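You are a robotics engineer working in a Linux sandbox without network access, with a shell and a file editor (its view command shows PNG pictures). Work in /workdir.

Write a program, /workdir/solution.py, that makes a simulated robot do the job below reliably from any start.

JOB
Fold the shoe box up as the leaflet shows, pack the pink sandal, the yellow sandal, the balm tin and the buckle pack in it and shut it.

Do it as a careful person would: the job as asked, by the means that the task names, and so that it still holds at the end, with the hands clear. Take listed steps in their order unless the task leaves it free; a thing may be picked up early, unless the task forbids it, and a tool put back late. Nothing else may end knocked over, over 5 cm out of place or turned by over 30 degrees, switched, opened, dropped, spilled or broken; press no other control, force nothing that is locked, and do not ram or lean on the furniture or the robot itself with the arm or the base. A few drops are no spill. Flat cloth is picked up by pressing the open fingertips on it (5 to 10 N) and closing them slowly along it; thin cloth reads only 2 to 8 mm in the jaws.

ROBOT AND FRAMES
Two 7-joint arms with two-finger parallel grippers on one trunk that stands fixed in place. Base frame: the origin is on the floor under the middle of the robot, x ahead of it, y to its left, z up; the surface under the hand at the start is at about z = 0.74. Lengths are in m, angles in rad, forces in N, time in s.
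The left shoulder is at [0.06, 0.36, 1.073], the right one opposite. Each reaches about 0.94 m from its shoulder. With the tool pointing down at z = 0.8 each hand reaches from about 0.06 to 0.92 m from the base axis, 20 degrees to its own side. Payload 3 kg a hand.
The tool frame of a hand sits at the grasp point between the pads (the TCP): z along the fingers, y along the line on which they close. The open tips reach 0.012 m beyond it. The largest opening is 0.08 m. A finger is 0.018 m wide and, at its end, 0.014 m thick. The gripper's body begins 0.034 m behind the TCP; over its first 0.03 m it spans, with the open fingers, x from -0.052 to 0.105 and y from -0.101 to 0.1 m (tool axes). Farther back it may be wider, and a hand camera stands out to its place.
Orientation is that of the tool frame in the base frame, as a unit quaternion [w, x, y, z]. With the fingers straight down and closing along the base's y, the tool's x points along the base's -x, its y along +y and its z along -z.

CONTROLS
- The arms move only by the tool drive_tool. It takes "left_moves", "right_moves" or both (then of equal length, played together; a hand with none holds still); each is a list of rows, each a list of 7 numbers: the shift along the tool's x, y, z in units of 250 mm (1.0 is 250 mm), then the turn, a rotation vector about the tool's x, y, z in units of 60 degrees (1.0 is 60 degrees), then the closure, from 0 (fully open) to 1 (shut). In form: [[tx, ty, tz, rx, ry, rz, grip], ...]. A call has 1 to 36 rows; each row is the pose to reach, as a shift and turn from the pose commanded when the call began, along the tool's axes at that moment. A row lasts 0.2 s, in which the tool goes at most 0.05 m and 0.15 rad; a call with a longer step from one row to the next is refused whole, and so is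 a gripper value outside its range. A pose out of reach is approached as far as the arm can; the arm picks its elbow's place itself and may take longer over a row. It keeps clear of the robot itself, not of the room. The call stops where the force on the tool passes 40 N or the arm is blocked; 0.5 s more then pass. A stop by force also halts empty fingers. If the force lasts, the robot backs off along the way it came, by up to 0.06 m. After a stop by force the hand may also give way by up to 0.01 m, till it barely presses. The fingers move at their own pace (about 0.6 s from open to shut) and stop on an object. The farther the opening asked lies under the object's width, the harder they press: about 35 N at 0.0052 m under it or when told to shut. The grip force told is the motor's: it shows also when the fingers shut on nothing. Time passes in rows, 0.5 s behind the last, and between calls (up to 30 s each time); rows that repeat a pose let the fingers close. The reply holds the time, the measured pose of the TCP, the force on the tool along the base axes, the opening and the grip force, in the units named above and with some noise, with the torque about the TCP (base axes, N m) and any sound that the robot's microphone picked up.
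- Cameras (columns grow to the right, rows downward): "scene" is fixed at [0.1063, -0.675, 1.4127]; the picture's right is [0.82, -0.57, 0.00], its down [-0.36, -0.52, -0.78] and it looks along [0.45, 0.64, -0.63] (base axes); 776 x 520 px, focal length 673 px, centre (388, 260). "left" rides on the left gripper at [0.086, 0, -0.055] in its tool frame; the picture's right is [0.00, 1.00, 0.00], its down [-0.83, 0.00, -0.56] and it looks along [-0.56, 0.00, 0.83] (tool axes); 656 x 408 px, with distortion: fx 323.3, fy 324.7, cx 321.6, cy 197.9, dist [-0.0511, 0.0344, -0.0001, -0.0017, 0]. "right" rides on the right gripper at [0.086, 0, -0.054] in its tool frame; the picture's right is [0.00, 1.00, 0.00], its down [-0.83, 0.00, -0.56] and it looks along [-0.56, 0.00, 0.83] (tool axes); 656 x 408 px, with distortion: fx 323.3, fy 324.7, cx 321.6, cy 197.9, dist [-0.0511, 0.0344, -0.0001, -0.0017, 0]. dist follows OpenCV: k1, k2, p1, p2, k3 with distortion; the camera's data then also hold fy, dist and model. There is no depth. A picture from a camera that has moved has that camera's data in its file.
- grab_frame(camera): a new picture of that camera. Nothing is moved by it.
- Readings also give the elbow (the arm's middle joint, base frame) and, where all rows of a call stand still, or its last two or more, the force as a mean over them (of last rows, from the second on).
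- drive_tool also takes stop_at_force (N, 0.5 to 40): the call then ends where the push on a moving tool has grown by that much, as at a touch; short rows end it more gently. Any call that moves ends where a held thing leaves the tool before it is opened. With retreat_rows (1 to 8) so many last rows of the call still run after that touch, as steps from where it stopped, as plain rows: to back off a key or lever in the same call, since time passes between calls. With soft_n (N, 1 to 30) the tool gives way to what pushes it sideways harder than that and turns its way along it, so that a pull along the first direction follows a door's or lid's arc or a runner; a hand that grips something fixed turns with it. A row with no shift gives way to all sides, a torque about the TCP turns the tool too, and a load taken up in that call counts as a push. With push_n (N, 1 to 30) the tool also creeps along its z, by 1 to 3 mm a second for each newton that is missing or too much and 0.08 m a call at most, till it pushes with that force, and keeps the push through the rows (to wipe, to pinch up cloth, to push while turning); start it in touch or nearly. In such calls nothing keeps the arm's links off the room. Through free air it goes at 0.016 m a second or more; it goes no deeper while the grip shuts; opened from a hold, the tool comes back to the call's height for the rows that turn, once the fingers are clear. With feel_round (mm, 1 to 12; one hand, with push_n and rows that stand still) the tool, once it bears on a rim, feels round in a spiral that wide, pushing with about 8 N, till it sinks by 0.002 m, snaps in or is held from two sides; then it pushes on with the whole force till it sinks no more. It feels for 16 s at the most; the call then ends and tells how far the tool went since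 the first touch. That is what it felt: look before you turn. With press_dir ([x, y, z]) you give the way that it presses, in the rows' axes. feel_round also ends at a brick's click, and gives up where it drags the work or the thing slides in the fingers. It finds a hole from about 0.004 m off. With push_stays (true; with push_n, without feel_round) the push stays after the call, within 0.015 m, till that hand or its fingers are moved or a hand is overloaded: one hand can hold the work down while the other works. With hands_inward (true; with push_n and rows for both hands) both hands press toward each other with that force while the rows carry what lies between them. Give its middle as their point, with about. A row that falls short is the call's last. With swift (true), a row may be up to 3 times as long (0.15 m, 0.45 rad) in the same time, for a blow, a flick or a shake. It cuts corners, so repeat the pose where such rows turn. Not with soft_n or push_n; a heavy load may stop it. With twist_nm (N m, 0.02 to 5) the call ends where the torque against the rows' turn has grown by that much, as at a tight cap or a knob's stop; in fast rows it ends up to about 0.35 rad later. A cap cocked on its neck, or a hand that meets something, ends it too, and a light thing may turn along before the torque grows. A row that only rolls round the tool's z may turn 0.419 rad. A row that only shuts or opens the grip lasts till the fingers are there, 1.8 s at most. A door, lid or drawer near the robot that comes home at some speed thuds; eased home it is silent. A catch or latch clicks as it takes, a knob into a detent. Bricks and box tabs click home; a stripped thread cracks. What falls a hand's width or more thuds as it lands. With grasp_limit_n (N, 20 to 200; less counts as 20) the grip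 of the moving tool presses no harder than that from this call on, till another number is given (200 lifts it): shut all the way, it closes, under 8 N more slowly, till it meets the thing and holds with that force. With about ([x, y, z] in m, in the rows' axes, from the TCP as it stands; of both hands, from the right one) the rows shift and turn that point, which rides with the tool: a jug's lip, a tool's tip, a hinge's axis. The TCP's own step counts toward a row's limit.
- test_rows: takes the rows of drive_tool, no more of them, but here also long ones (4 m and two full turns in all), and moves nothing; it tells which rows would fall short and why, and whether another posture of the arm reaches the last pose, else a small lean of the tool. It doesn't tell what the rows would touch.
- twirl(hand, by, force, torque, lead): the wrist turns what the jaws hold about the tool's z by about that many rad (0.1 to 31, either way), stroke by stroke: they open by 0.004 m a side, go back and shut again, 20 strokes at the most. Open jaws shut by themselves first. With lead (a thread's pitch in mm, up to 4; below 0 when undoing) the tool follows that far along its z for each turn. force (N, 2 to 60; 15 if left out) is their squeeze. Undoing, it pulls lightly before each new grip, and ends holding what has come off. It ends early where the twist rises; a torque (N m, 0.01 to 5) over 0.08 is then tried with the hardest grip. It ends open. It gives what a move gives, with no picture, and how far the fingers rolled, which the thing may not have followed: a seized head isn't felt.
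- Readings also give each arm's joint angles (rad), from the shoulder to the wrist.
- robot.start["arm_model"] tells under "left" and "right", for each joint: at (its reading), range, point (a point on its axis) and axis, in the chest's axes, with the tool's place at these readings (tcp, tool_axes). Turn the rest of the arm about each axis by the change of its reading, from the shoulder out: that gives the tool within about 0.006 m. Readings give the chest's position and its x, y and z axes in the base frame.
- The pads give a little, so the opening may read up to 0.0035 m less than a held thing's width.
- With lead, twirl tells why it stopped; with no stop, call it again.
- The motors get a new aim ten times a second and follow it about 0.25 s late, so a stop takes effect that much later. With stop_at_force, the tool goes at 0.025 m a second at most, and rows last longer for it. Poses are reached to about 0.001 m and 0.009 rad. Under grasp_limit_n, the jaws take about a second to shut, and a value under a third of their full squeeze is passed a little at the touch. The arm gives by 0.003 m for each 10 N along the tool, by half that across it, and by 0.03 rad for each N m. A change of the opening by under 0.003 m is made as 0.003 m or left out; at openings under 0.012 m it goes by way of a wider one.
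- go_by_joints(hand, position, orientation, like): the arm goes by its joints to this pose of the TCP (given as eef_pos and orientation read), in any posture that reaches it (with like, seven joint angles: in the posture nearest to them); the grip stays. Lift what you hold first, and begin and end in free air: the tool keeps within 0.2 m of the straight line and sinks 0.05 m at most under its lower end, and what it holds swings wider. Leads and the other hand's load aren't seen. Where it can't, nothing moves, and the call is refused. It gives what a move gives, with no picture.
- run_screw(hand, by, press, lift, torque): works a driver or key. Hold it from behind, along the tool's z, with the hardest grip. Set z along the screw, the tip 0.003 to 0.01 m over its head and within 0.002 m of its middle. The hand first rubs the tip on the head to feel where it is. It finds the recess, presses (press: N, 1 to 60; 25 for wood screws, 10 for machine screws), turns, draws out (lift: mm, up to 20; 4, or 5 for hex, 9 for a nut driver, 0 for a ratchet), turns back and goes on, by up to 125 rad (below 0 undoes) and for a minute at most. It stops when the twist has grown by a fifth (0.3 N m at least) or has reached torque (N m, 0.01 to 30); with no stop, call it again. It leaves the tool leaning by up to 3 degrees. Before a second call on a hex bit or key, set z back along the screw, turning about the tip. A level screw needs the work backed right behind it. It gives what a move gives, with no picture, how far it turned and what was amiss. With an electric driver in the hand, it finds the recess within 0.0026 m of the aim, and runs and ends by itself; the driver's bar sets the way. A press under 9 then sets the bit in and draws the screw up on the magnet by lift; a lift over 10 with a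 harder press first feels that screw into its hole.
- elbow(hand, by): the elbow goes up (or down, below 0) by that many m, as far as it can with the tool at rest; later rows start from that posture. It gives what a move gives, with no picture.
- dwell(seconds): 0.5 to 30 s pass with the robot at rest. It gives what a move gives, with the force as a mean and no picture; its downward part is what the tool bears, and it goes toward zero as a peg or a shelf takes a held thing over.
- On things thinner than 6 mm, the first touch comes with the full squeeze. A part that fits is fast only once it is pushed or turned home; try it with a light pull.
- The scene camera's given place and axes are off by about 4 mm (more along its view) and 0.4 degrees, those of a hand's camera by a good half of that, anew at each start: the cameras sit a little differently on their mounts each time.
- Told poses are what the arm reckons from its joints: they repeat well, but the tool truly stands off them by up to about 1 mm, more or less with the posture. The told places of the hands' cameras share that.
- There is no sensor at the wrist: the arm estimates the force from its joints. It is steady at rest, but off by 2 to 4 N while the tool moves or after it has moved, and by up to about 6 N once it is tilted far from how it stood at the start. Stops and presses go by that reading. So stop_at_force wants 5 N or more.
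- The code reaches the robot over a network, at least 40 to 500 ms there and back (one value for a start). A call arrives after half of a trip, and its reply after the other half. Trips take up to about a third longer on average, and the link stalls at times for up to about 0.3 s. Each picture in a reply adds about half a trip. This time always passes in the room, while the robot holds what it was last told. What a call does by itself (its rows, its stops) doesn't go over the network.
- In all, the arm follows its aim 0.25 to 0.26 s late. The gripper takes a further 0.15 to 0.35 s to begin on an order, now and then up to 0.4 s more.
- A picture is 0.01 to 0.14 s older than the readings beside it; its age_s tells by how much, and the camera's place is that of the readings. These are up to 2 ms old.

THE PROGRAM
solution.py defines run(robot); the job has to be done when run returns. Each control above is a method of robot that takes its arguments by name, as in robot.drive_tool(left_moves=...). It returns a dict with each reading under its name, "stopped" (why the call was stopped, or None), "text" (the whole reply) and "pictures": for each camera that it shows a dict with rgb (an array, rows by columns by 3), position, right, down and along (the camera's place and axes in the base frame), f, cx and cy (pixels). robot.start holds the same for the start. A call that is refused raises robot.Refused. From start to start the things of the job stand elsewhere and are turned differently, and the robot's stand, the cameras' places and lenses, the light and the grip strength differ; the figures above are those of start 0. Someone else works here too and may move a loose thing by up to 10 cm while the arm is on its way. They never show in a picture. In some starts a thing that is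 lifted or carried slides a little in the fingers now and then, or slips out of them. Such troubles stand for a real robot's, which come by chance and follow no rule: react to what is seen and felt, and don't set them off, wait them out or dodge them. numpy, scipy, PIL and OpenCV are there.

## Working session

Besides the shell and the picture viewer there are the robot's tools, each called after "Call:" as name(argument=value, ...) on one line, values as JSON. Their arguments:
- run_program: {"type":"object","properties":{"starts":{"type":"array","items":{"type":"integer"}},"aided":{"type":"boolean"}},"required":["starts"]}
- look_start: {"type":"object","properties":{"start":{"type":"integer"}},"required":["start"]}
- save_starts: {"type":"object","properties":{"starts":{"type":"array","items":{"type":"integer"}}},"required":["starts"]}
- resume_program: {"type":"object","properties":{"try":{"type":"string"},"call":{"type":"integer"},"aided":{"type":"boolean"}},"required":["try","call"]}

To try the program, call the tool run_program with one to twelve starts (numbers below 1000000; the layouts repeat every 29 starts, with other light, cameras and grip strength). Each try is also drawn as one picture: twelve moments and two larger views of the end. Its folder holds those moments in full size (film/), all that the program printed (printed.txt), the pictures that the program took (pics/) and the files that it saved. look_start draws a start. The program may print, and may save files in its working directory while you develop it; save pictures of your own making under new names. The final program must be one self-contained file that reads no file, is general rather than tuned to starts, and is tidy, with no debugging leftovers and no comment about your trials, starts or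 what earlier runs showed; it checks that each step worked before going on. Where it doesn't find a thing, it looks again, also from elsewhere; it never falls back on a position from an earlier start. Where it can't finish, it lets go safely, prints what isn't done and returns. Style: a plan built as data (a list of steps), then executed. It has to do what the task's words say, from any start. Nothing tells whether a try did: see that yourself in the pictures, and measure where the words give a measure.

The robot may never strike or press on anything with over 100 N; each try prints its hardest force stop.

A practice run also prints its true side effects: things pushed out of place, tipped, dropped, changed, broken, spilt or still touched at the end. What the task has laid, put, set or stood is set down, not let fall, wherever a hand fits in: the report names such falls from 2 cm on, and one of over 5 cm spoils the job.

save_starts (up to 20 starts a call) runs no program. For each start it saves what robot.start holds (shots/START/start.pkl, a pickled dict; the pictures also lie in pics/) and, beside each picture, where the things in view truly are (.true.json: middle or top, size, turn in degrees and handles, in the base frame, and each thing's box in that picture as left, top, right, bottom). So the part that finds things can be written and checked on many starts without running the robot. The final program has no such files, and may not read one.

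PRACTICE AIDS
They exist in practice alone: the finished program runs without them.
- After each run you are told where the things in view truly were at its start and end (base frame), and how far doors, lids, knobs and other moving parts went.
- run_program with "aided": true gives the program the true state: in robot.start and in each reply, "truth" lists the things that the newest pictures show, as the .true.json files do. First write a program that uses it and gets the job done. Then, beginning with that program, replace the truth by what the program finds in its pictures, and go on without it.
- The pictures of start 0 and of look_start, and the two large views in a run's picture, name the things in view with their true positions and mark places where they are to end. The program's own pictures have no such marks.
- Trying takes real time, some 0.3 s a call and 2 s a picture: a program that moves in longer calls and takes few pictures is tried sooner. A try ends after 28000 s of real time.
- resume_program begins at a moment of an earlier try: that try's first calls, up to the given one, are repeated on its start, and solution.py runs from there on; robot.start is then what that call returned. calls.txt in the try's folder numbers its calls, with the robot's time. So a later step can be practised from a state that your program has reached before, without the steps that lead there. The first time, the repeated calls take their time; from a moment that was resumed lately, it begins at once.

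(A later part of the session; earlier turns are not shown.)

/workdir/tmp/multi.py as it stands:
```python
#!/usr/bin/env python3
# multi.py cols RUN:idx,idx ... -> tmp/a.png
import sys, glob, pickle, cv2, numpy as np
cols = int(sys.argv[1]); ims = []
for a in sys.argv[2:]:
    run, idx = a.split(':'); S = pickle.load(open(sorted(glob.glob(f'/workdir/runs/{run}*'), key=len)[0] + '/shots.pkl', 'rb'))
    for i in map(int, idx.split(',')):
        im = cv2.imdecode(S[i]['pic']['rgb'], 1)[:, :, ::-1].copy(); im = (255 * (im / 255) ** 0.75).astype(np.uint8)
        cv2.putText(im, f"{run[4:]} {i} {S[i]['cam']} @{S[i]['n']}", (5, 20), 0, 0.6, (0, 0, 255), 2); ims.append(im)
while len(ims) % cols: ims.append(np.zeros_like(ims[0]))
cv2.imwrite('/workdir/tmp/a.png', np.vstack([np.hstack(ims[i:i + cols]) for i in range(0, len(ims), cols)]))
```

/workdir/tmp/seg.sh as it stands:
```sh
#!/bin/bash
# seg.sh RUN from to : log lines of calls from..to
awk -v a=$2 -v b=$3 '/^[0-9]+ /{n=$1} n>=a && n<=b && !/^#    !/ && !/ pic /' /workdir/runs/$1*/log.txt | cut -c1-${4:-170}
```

View /workdir/tmp/a.png

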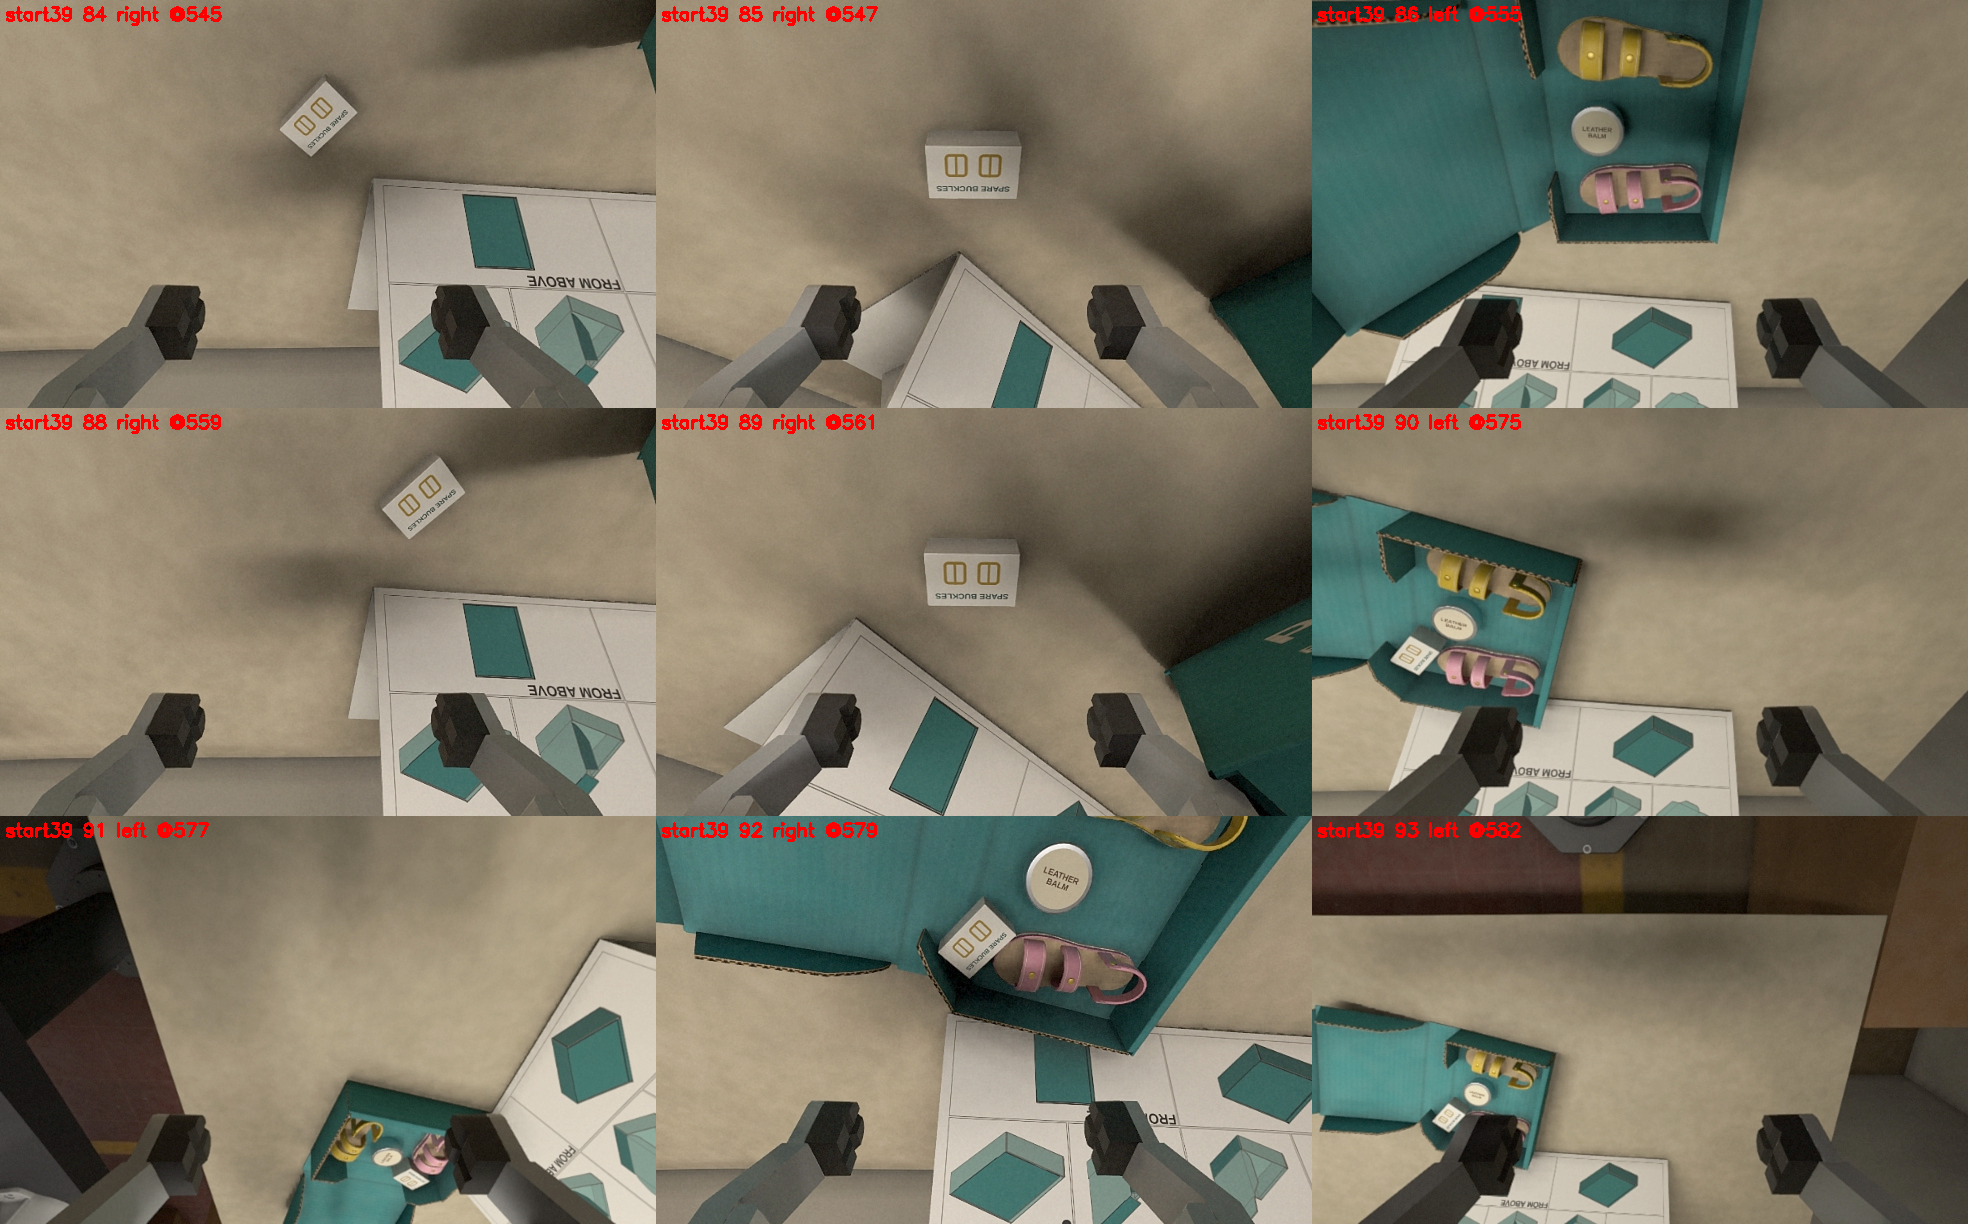

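```bash
cd /workdir; f(){ awk -v a=$2 -v b=$3 '/^[0-9]+ /{n=$1} n>=a && n<=b && !/^#    !/ && !/ pic /' runs/089_start$1/log.txt | cut -c1-${4:-230}; }; f 32 465 469 | sed -E 's/\| r [^|]*//'; f 39 505 508| sed -E 's/\| r [^|]*//'; echo; f 32 36 44; echo; f 46 414 420; echo;  f 43 55 60 150; awk '/^26 @/{p=1} p' runs/089_start38/notes.txt | sed -E 's/ RF\[[^]]*\]//' | cut -c1-150 | awk 'NR<20 || /look|>>/'
```

```text
465 1016s part_sandals:1624 | l [-0.9 -5.4 100.1] F[-0.3 1.1 -0.6] g0.0 | q[-0.2 0.5 0.7 2.3 -0.6 0.6 -0.6] [1.1 -0.1 -0.7 2.5 -0.1 0.7 -1.1]
466 1018s part_sandals:1625 | l [-0.8 -5.6 17.7] F[0.1 0.1 -0.6] g0.0 | q[-0. 0.6 0.5 2.2 -0.8 0.5 -0.5] [1.1 -0.1 -0.7 2.5 -0.1 0.7 -1.1]
467 1021s part_sandals:1626 | l [-0.9 -5.5 18. ] F[0.5 1.1 2.5] g40.0 | q[-0. 0.6 0.5 2.2 -0.8 0.5 -0.5] [1.1 -0.1 -0.7 2.5 -0.1 0.7 -1.1]
   ! stopped in row 6 (left hand): the force on the tool passed its limit at 40 N (the readings are from after the stop); the commanded pose is now the measured one
# >> make room between the sandals: stopped in row 6 (left hand): the force on the tool passed its limit at 40 N (the readings are from after the stop); the commanded pose is now the measured one
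468 1022s withdraw:947 | l [-1. -5.3 18. ] F[1.5 1.3 -1.4] g51.8 | q[-0. 0.6 0.5 2.2 -0.8 0.5 -0.5] [1.1 -0.1 -0.7 2.5 -0.1 0.7 -1.1]
   ! stopped in row 1 (left hand): the force on the tool passed its limit at 40 N (the readings are from after the stop); the commanded pose is now the measured one
469 1024s withdraw:949 | l [-0.7 -4.9 213.7] F[1.5 1.7 -2.3] g51.8 | q[-0.4 0.2 0.9 2.3 -0.2 0.8 -0.9] [1.1 -0.1 -0.7 2.5 -0.1 0.7 -1.1]
505 1033s part_sandals:1625 | l [0.4 -4.6 18.7] F[1.3 -1. 1.5] g0.0 | q[0.3 0.7 0.2 2. -0.3 0.5 -0.8] [0.2 0.1 0.1 2.1 -0. 0.8 -1.3]
506 1035s part_sandals:1626 | l [0.3 -4.5 19.5] F[-0.2 -0.5 0. ] g39.6 | q[0.3 0.7 0.2 2. -0.3 0.5 -0.8] [0.2 0.2 0.1 2.1 -0. 0.8 -1.3]
   ! stopped in row 6 (left hand): the force on the tool passed its limit at 40 N (the readings are from after the stop); the commanded pose is now the measured one
# >> make room between the sandals: stopped in row 6 (left hand): the force on the tool passed its limit at 40 N (the readings are from after the stop); the commanded pose is now the measured one
507 1036s withdraw:947 | l [0.3 -4.5 20.5] F[-1.3 0. 3.4] g51.7 | q[0.3 0.7 0.2 2. -0.3 0.5 -0.8] [0.2 0.2 0.1 2.1 -0. 0.8 -1.3]
   ! stopped in row 1 (left hand): the force on the tool passed its limit at 40 N (the readings are from after the stop); the commanded pose is now the measured one
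508 1037s withdraw:949 | l [-0.4 -3.6 235.3] F[-1.3 -0.2 -0.3] g51.7 | q[0.2 0.3 0.4 2. -0.1 0.9 -0.9] [0.2 0.2 0.1 2.1 -0. 0.8 -1.3]

#    37 look11 d[-0.3  2. ] 0.0 err [ 0.7 -0. ] 0.0
# 3 @37 71s prise up the near side
38 74s take_posture:773 | l [0.3 158.5 149.8] F[0.5 0.2 -0.1] g79.9 | r [-0.1 -281.9 300.6] F[0.4 0.9 -0.8] g79.9 | q[0.3 0. 0. 2.6 0. 0.5 -1.3] [0.1 -0.2 0.3 2.4 0.1 1. -1.3]
39 77s take_posture:773 | l [0.2 158.6 149.9] F[0.6 0.8 -1. ] g79.9 | r [49.5 -442.8 340.6] F[1.5 1.4 -0.7] g79.9 | q[0.3 0. 0. 2.6 0. 0.5 -1.3] [-0.3 -0.2 0.3 2.3 0.1 1.1 -0. ]
# >> prise up the near side: the robot refused a move: it found no way there; nothing moved
40 81s withdraw:953 | l [-0.1 160.7 150.1] F[0.8 -0.1 -0.9] g79.9 | r [0.5 -278.8 149.2] F[1.2 1.3 -0.1] g79.9 | q[0.2 0. 0. 2.6 0. 0.5 -1.3] [-0. 0.1 0.4 2.5 -0. 0.5 -1.2]
41 83s take_posture:773 | l [0.2 160.6 150. ] F[0.1 -0.5 -1.1] g79.9 | r [0.9 -278.9 300.2] F[0.8 0.4 -0.1] g79.9 | q[0.2 0. 0. 2.6 0. 0.5 -1.3] [0. -0.2 0.3 2.4 0.1 1. -1.3]
42 86s take_posture:773 | l [-0. 160.6 150.1] F[0.2 0.4 -0.5] g79.9 | r [49.9 -443.2 340.3] F[1.1 1. -0.6] g79.9 | q[0.2 0. 0. 2.6 0. 0.5 -1.3] [-0.3 -0.2 0.3 2.3 0.1 1.1 -0.1]
43 90s take_posture:774 | l [-0.1 160.5 150.1] F[0.4 1.1 0.6] g79.9 | r [50.1 -442.1 340.3] F[1.6 1.3 -0.7] g79.9 | q[0.2 0. 0. 2.6 0. 0.5 -1.3] [-1.8 0.6 2. 2.2 -0.6 1.2 0.4]
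44 94s hold:917 | l [-0.1 161. 150.1] F[0.7 1.8 -0.7] g79.9 | r [0.8 -47.2 110.6] F[1.1 0.2 1.2] g69.9 | q[0.2 0. 0. 2.6 0. 0.5 -1.3] [-0.4 0.9 1.1 2.1 -1. 0.6 -0.3]

414 830s let_go:934 | l [-0.6 78.2 29.8] F[-0.3 1.1 1.5] g30.4 | r [-0.3 -280.1 150.3] F[0.1 0.2 -0.8] g80.0 | q[-0.3 0.5 0.6 2.5 -0.9 0.3 1.1] [0.9 -0.1 -0.5 2.7 -0.1 0.5 -1.1]
415 831s let_go:935 | l [-0.4 78. 110.1] F[-0.3 0.8 2.2] g30.4 | r [-0.5 -280.1 150.4] F[-0.5 0.6 1.3] g80.0 | q[-0.6 0.2 1. 2.6 -0.5 0.4 0.8] [0.9 -0.1 -0.5 2.7 -0.1 0.5 -1.1]
# 19 @415 831s fold the flap
416 833s take_posture:773 | l [-0.3 77.4 300.2] F[-1. 0.7 1.6] g30.4 | r [0. -280.1 150.2] F[0.3 0.3 0.6] g80.0 | q[-0.5 -0.5 0.9 2.5 0.5 1.1 0.1] [0.9 -0.1 -0.5 2.7 -0.1 0.5 -1.1]
417 835s take_posture:773 | l [100.1 283.7 339.9] F[-0.1 0.1 1.2] g80.0 | r [-0.3 -280. 150.3] F[0.5 -1.3 1.4] g80.0 | q[-0.7 -0.3 0.7 2.3 0.2 1.1 -0.2] [0.9 -0.1 -0.5 2.7 -0.1 0.5 -1.1]
# >> fold the flap: the robot refused a move: it found no way there; nothing moved
418 839s withdraw:953 | l [0.2 160.3 150.1] F[-0.9 1.4 0.6] g80.0 | r [-0.2 -280.1 150.3] F[-1. -0.9 0.6] g80.0 | q[-0.4 -0.1 0.7 2.7 0.1 0.5 -1.4] [0.9 -0.1 -0.5 2.7 -0.1 0.5 -1.1]
419 840s take_posture:773 | l [0.2 160.3 300.1] F[0.7 0.7 1.4] g80.0 | r [-0.2 -280. 150.3] F[0.2 -0.2 1.4] g80.0 | q[-0.3 -0.5 0.6 2.6 0.3 1. -1.5] [0.9 -0.1 -0.5 2.7 -0.1 0.5 -1.1]
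420 844s take_posture:773 | l [100.1 283. 340.6] F[-0.8 0.3 0.9] g80.0 | r [-0.3 -280.1 150.3] F[0.6 1. 1.2] g80.0 | q[-0.8 -0.3 0.7 2.3 0.2 1.1 -0.2] [0.9 -0.1 -0.5 2.7 -0.1 0.5 -1.1]

55 102s take_by_ends:1063 | l [0.7 145.5 15.7] F[2.5 1.5 -0.7] g79.9 | r [-0.3 -285.2 15.3] F[-0.5 -0.1 -0.4] g79.9 | q[0.5 0.6 -0.1 2.2 0.3 0.4 -0.3]
56 103s take_by_ends:1063 | l [1.3 144.4 15.7] F[1.7 3.1 -0.1] g79.9 | r [-0. -285. 15.] F[-1.2 -2.4 2.2] g79.9 | q[0.5 0.6 -0.1 2.2 0.3 0.4 -0.3] [0.
57 104s take_by_ends:1063 | l [1. 144.7 15.7] F[0.7 5.4 -0.5] g79.9 | r [-0.3 -284.4 15.1] F[-0.6 -4.7 0.3] g79.9 | q[0.5 0.6 -0.1 2.2 0.3 0.4 -0.3] [
58 108s square_up:1082 | l [-44.6 172.1 15.7] F[0.8 2.7 0.1] g79.9 | r [78.5 -239.4 14.9] F[-0.8 -0.1 -0.1] g79.9 | q[0.5 0.5 -0.1 2.4 0.4 0.3 -0.1] [
   ! stopped in row 20 (right hand): the force on the tool passed its limit at 40 N (the readings are from after the stop); the commanded pose is now 
59 109s square_up:1085 | l [-0.2 150.7 15.6] F[2.7 -2.3 -0.4] g79.9 | r [-6.9 -286.1 14.9] F[-0.9 1. 0. ] g79.9 | q[0.4 0.5 -0.1 2.4 0.4 0.3 -0.1] [0.
60 110s square_up:1085 | l [-0.1 151.1 15.5] F[2.6 -1.3 -0.6] g79.9 | r [-0.9 -291.5 15.1] F[-0.4 2.5 0.8] g79.8 | q[0.4 0.5 -0.1 2.4 0.4 0.3 -0.1] [0
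26 @507 1012s shut the lid
   509 look79 d[-0.1  0.3] -0.1 err [-0.5 -1.6] 0.4
   513 peek80 pushed at [ 0.2 96.6 42.1] F[1.2 1.2 1.2] g60.1 box [-0.5 -0.4] tilt 0 bw=86.4 lid=16.7 fla=50.4 nw=97.8 fw=98.4
   515 peek81 astride at [ 0.  98.3 42.2] F[1.  3.2 2.2] g60.1 box [-0.5  2.6] tilt 0 bw=90.5 lid=42.1 fla=None nw=None fw=98.4
   518 peek82 rest 29.6 at [ -0.2 154.  144.4] F[ 0.5  0.1 -0.5] g60.1 box [-0.4  8.6] tilt 0 bw=90.5 lid=55.1 fla=50.3 nw=97.8 fw=98.4
   520 peek83 rest 28.0 at [  0.4  91.7 117.9] F[3.  1.7 1.7] g60.1 box [-0.4  6.6] tilt 0 bw=90.2 lid=60.8 fla=64.6 nw=None fw=98.4
   522 peek84 rest 28.6 at [  0.7  83.9 102.7] F[-0.4  3.2  1.9] g59.8 box [0.5 0.6] tilt 0 bw=88.2 lid=67.1 fla=80.0 nw=None fw=None
   524 peek85 rest 29.1 at [  0.7  74.4 100.4] F[1.5 4.7 1.4] g60.1 box [0.5 0.6] tilt 0 bw=87.0 lid=65.0 fla=102.8 nw=None fw=None
   526 peek86 rest 24.4 at [ 0.5 77.2 91.6] F[1.6 5.5 1.2] g60.1 box [0.5 0.6] tilt 0 bw=89.7 lid=65.8 fla=106.3 nw=None fw=None
   528 peek87 rest 19.9 at [ 0.3 76.8 81.7] F[2.1 2.4 2. ] g60.1 box [0.5 0.6] tilt 0 bw=90.4 lid=69.2 fla=111.2 nw=None fw=None
   530 peek88 rest 15.8 at [-0.3 77.5 77.2] F[1.5 5.3 1.3] g60.1 box [0.5 0.6] tilt 0 bw=90.5 lid=73.2 fla=112.0 nw=None fw=None
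   532 peek89 rest 11.2 at [ 0.7 79.3 73.9] F[2.  7.  1.3] g60.1 box [0.5 0.6] tilt 0 bw=89.4 lid=79.3 fla=110.5 nw=None fw=None
   534 peek90 rest 10.2 at [ -0.7 151.8 107.6] F[ 2.1 -0.1  0.5] g60.1 box [-0.5  1.6] tilt 0 bw=89.4 lid=79.9 fla=95.3 nw=97.1 fw=98.4
   537 peek91 rest 3.4 at [ -0.4 152.  108. ] F[ 1.7 -1.2  2.5] g60.1 box [0.5 2.6] tilt 0 bw=90.5 lid=85.5 fla=93.9 nw=96.3 fw=98.4
   542 look92 d[0.6 2.3] 0.3 err [ 0.1 -0.3] -0.3 bw=85 lid=90(88) fla=28(90)
>> shut the lid: the lid has sprung open
   548 look94 d[-0.6 -3.1] -0.1 err [-0.5 -3.4] -0.4 fla=28(90)
   552 peek95 pushed at [ 0.1 98.1 41.9] F[1.7 0.5 0.6] g60.1 box [0.5 1.4] tilt 0 bw=87.0 lid=87.7 fla=90.4 nw=None fw=None
   554 peek96 astride at [ 0.1 98.3 41.9] F[2.1 0.5 0.3] g60.1 box [0.5 1.4] tilt 0 bw=87.0 lid=87.7 fla=90.5 nw=None fw=None
   581 look107 d[1.6 3.7] 0.3 err [ 0.1 -0.7] -0.0 bw=86 lid=89(88) fla=34(90)
>> shut the lid: the lid has sprung open
   590 look109 d[-0.4 -1.6] -0.4 err [-0.2 -2.3] -0.5 fla=34(90)
   623 look122 d[0.1 0.9] -0.0 err [ 0.9 -1.3] -0.5 bw=88 lid=94(94) fla=120(86)
```

```bash
cd /workdir; for r in 32 36 38 40 48; do grep -E "peek.* rest" runs/089_start$r/notes.txt | awk '$5<5' | sed -E 's/ at .* box/ box/' | cut -c1-130; done; for r in 36 38 42 45 48; do echo "$r $(grep -E "peek.*(parted|over b)" runs/089_start$r/notes.txt | sed -E 's/.*(pink\[)/\1/; s/ buck.*//' | tail -3| tr '\n' '|')"; done; tmp/seg.sh 089_start38 583 583;  sed -n 1,102p src/b_view.py | grep -n -A14 "def paint"
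```

```text
36 pink[60.9 -5.1] yell[-61.   -0.9]|pink[63.9 -5.2] yell[-65.    1.3] balm[ -1.2 -35. ]|pink[63.9 -5.2] yell[-65.    1.3] balm[ -1.2 -35. ]|
38 pink[62. -4.] yell[-60.  -5.]|pink[63. -4.] yell[-69.  -3.] balm[ -1. -34.]|pink[63. -4.] yell[-69.  -3.] balm[ -1. -34.]|
42 pink[63.1 -4.9] yell[-62.8 -10.1]|pink[66.1 -4.8] yell[-65.8 -10.2] balm[  1.6 -34. ]|pink[66.1 -4.8] yell[-65.8 -10.2] balm[  1.6 -34. ]|
45 pink[61.9 -5.1] yell[-61.1  -3.9]|pink[63.9 -5.1] yell[-66.1  -2.8] balm[ -0.6 -36. ]|pink[63.9 -5.1] yell[-66.1  -2.8] balm[ -0.6 -36. ]|
48 pink[62. -1.] yell[-67.  -7.]|pink[66.  0.] yell[-69.  -7.] balm[  2. -35.]|pink[66.  0.] yell[-69.  -7.] balm[  2. -35.]|
583 1125s take_posture:773 | l [61.1 285.7 339.5] F[2.5 -1.3 1. ] g80.0 | r [-2.5 -284.2 251. ] F[0.7 -1.1 -0.3] g78.4 | q[-1.4 -0.7 1.2 2.2 0.7 1.3 -0.5] [1.6 -0.6 -1.3 
20:    def paint(self, polygons, margin=0):
21-        mask = np.zeros(self.shape, np.uint8)
22-        for polygon in polygons:
23-            cv2.fillPoly(mask, [np.round(self.cells(polygon) * 16).astype(np.int32)], 1, shift=4)
24-        return self.distance(mask) <= margin if margin else mask > 0
25-
26-    def distance(self, mask):
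27-        """How far each cell lies from the mask."""
28-        return cv2.distanceTransform((mask == 0).astype(np.uint8), cv2.DIST_L2, 5) * self.cell
29-
30-    def read(self, layer, points):
31-        return sample(layer, self.cells(points))
32-
33-
34-def sample(image, pixels):
```

```bash
cd /workdir; for r in 32 36 38 40 48; do echo == $r; grep -E "peek[0-9]+ rest" runs/089_start$r/notes.txt | awk '$4<5' | sed -E 's/ at .* box/ box/' | cut -c1-130; done; python3 tmp/multi.py 2 089_start38:78,92,107,122
```

```text
== 32
   552 peek94 rest -0.8 RF[0.5 0.4 1.6] box [-1.4  3.1] tilt 0 bw=87.5 lid=93.4 fla=86.4 nw=99.2 fw=97.8
== 36
   537 peek91 rest -1.2 RF[0.5 0.9 0.2] box [-2.4  3.3] tilt 0 bw=87.5 lid=93.8 fla=86.0 nw=97.9 fw=97.9
== 38
   537 peek91 rest 3.4 RF[-2.2 -5.2 12.3] box [0.5 2.6] tilt 0 bw=90.5 lid=85.5 fla=93.9 nw=96.3 fw=98.4
   576 peek106 rest 3.0 RF[-1.7 -1.9 13. ] box [1.5 4.4] tilt 0 bw=88.7 lid=87.6 fla=91.5 nw=97.1 fw=98.3
   618 peek121 rest -2.2 RF[-0.4 -0.3  0.5] box [-0.8  2.3] tilt 0 bw=87.6 lid=94.2 fla=85.5 nw=95.0 fw=97.9
== 40
   541 peek91 rest -3.3 RF[-1.2  1.1  4.7] box [1.  2.2] tilt 0 bw=87.6 lid=94.8 fla=84.9 nw=99.0 fw=97.5
== 48
   606 peek104 rest -2.4 RF[ 1.7 -2.2  0.5] box [-0.2  3. ] tilt 0 bw=87.6 lid=94.8 fla=84.8 nw=97.1 fw=96.7
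```

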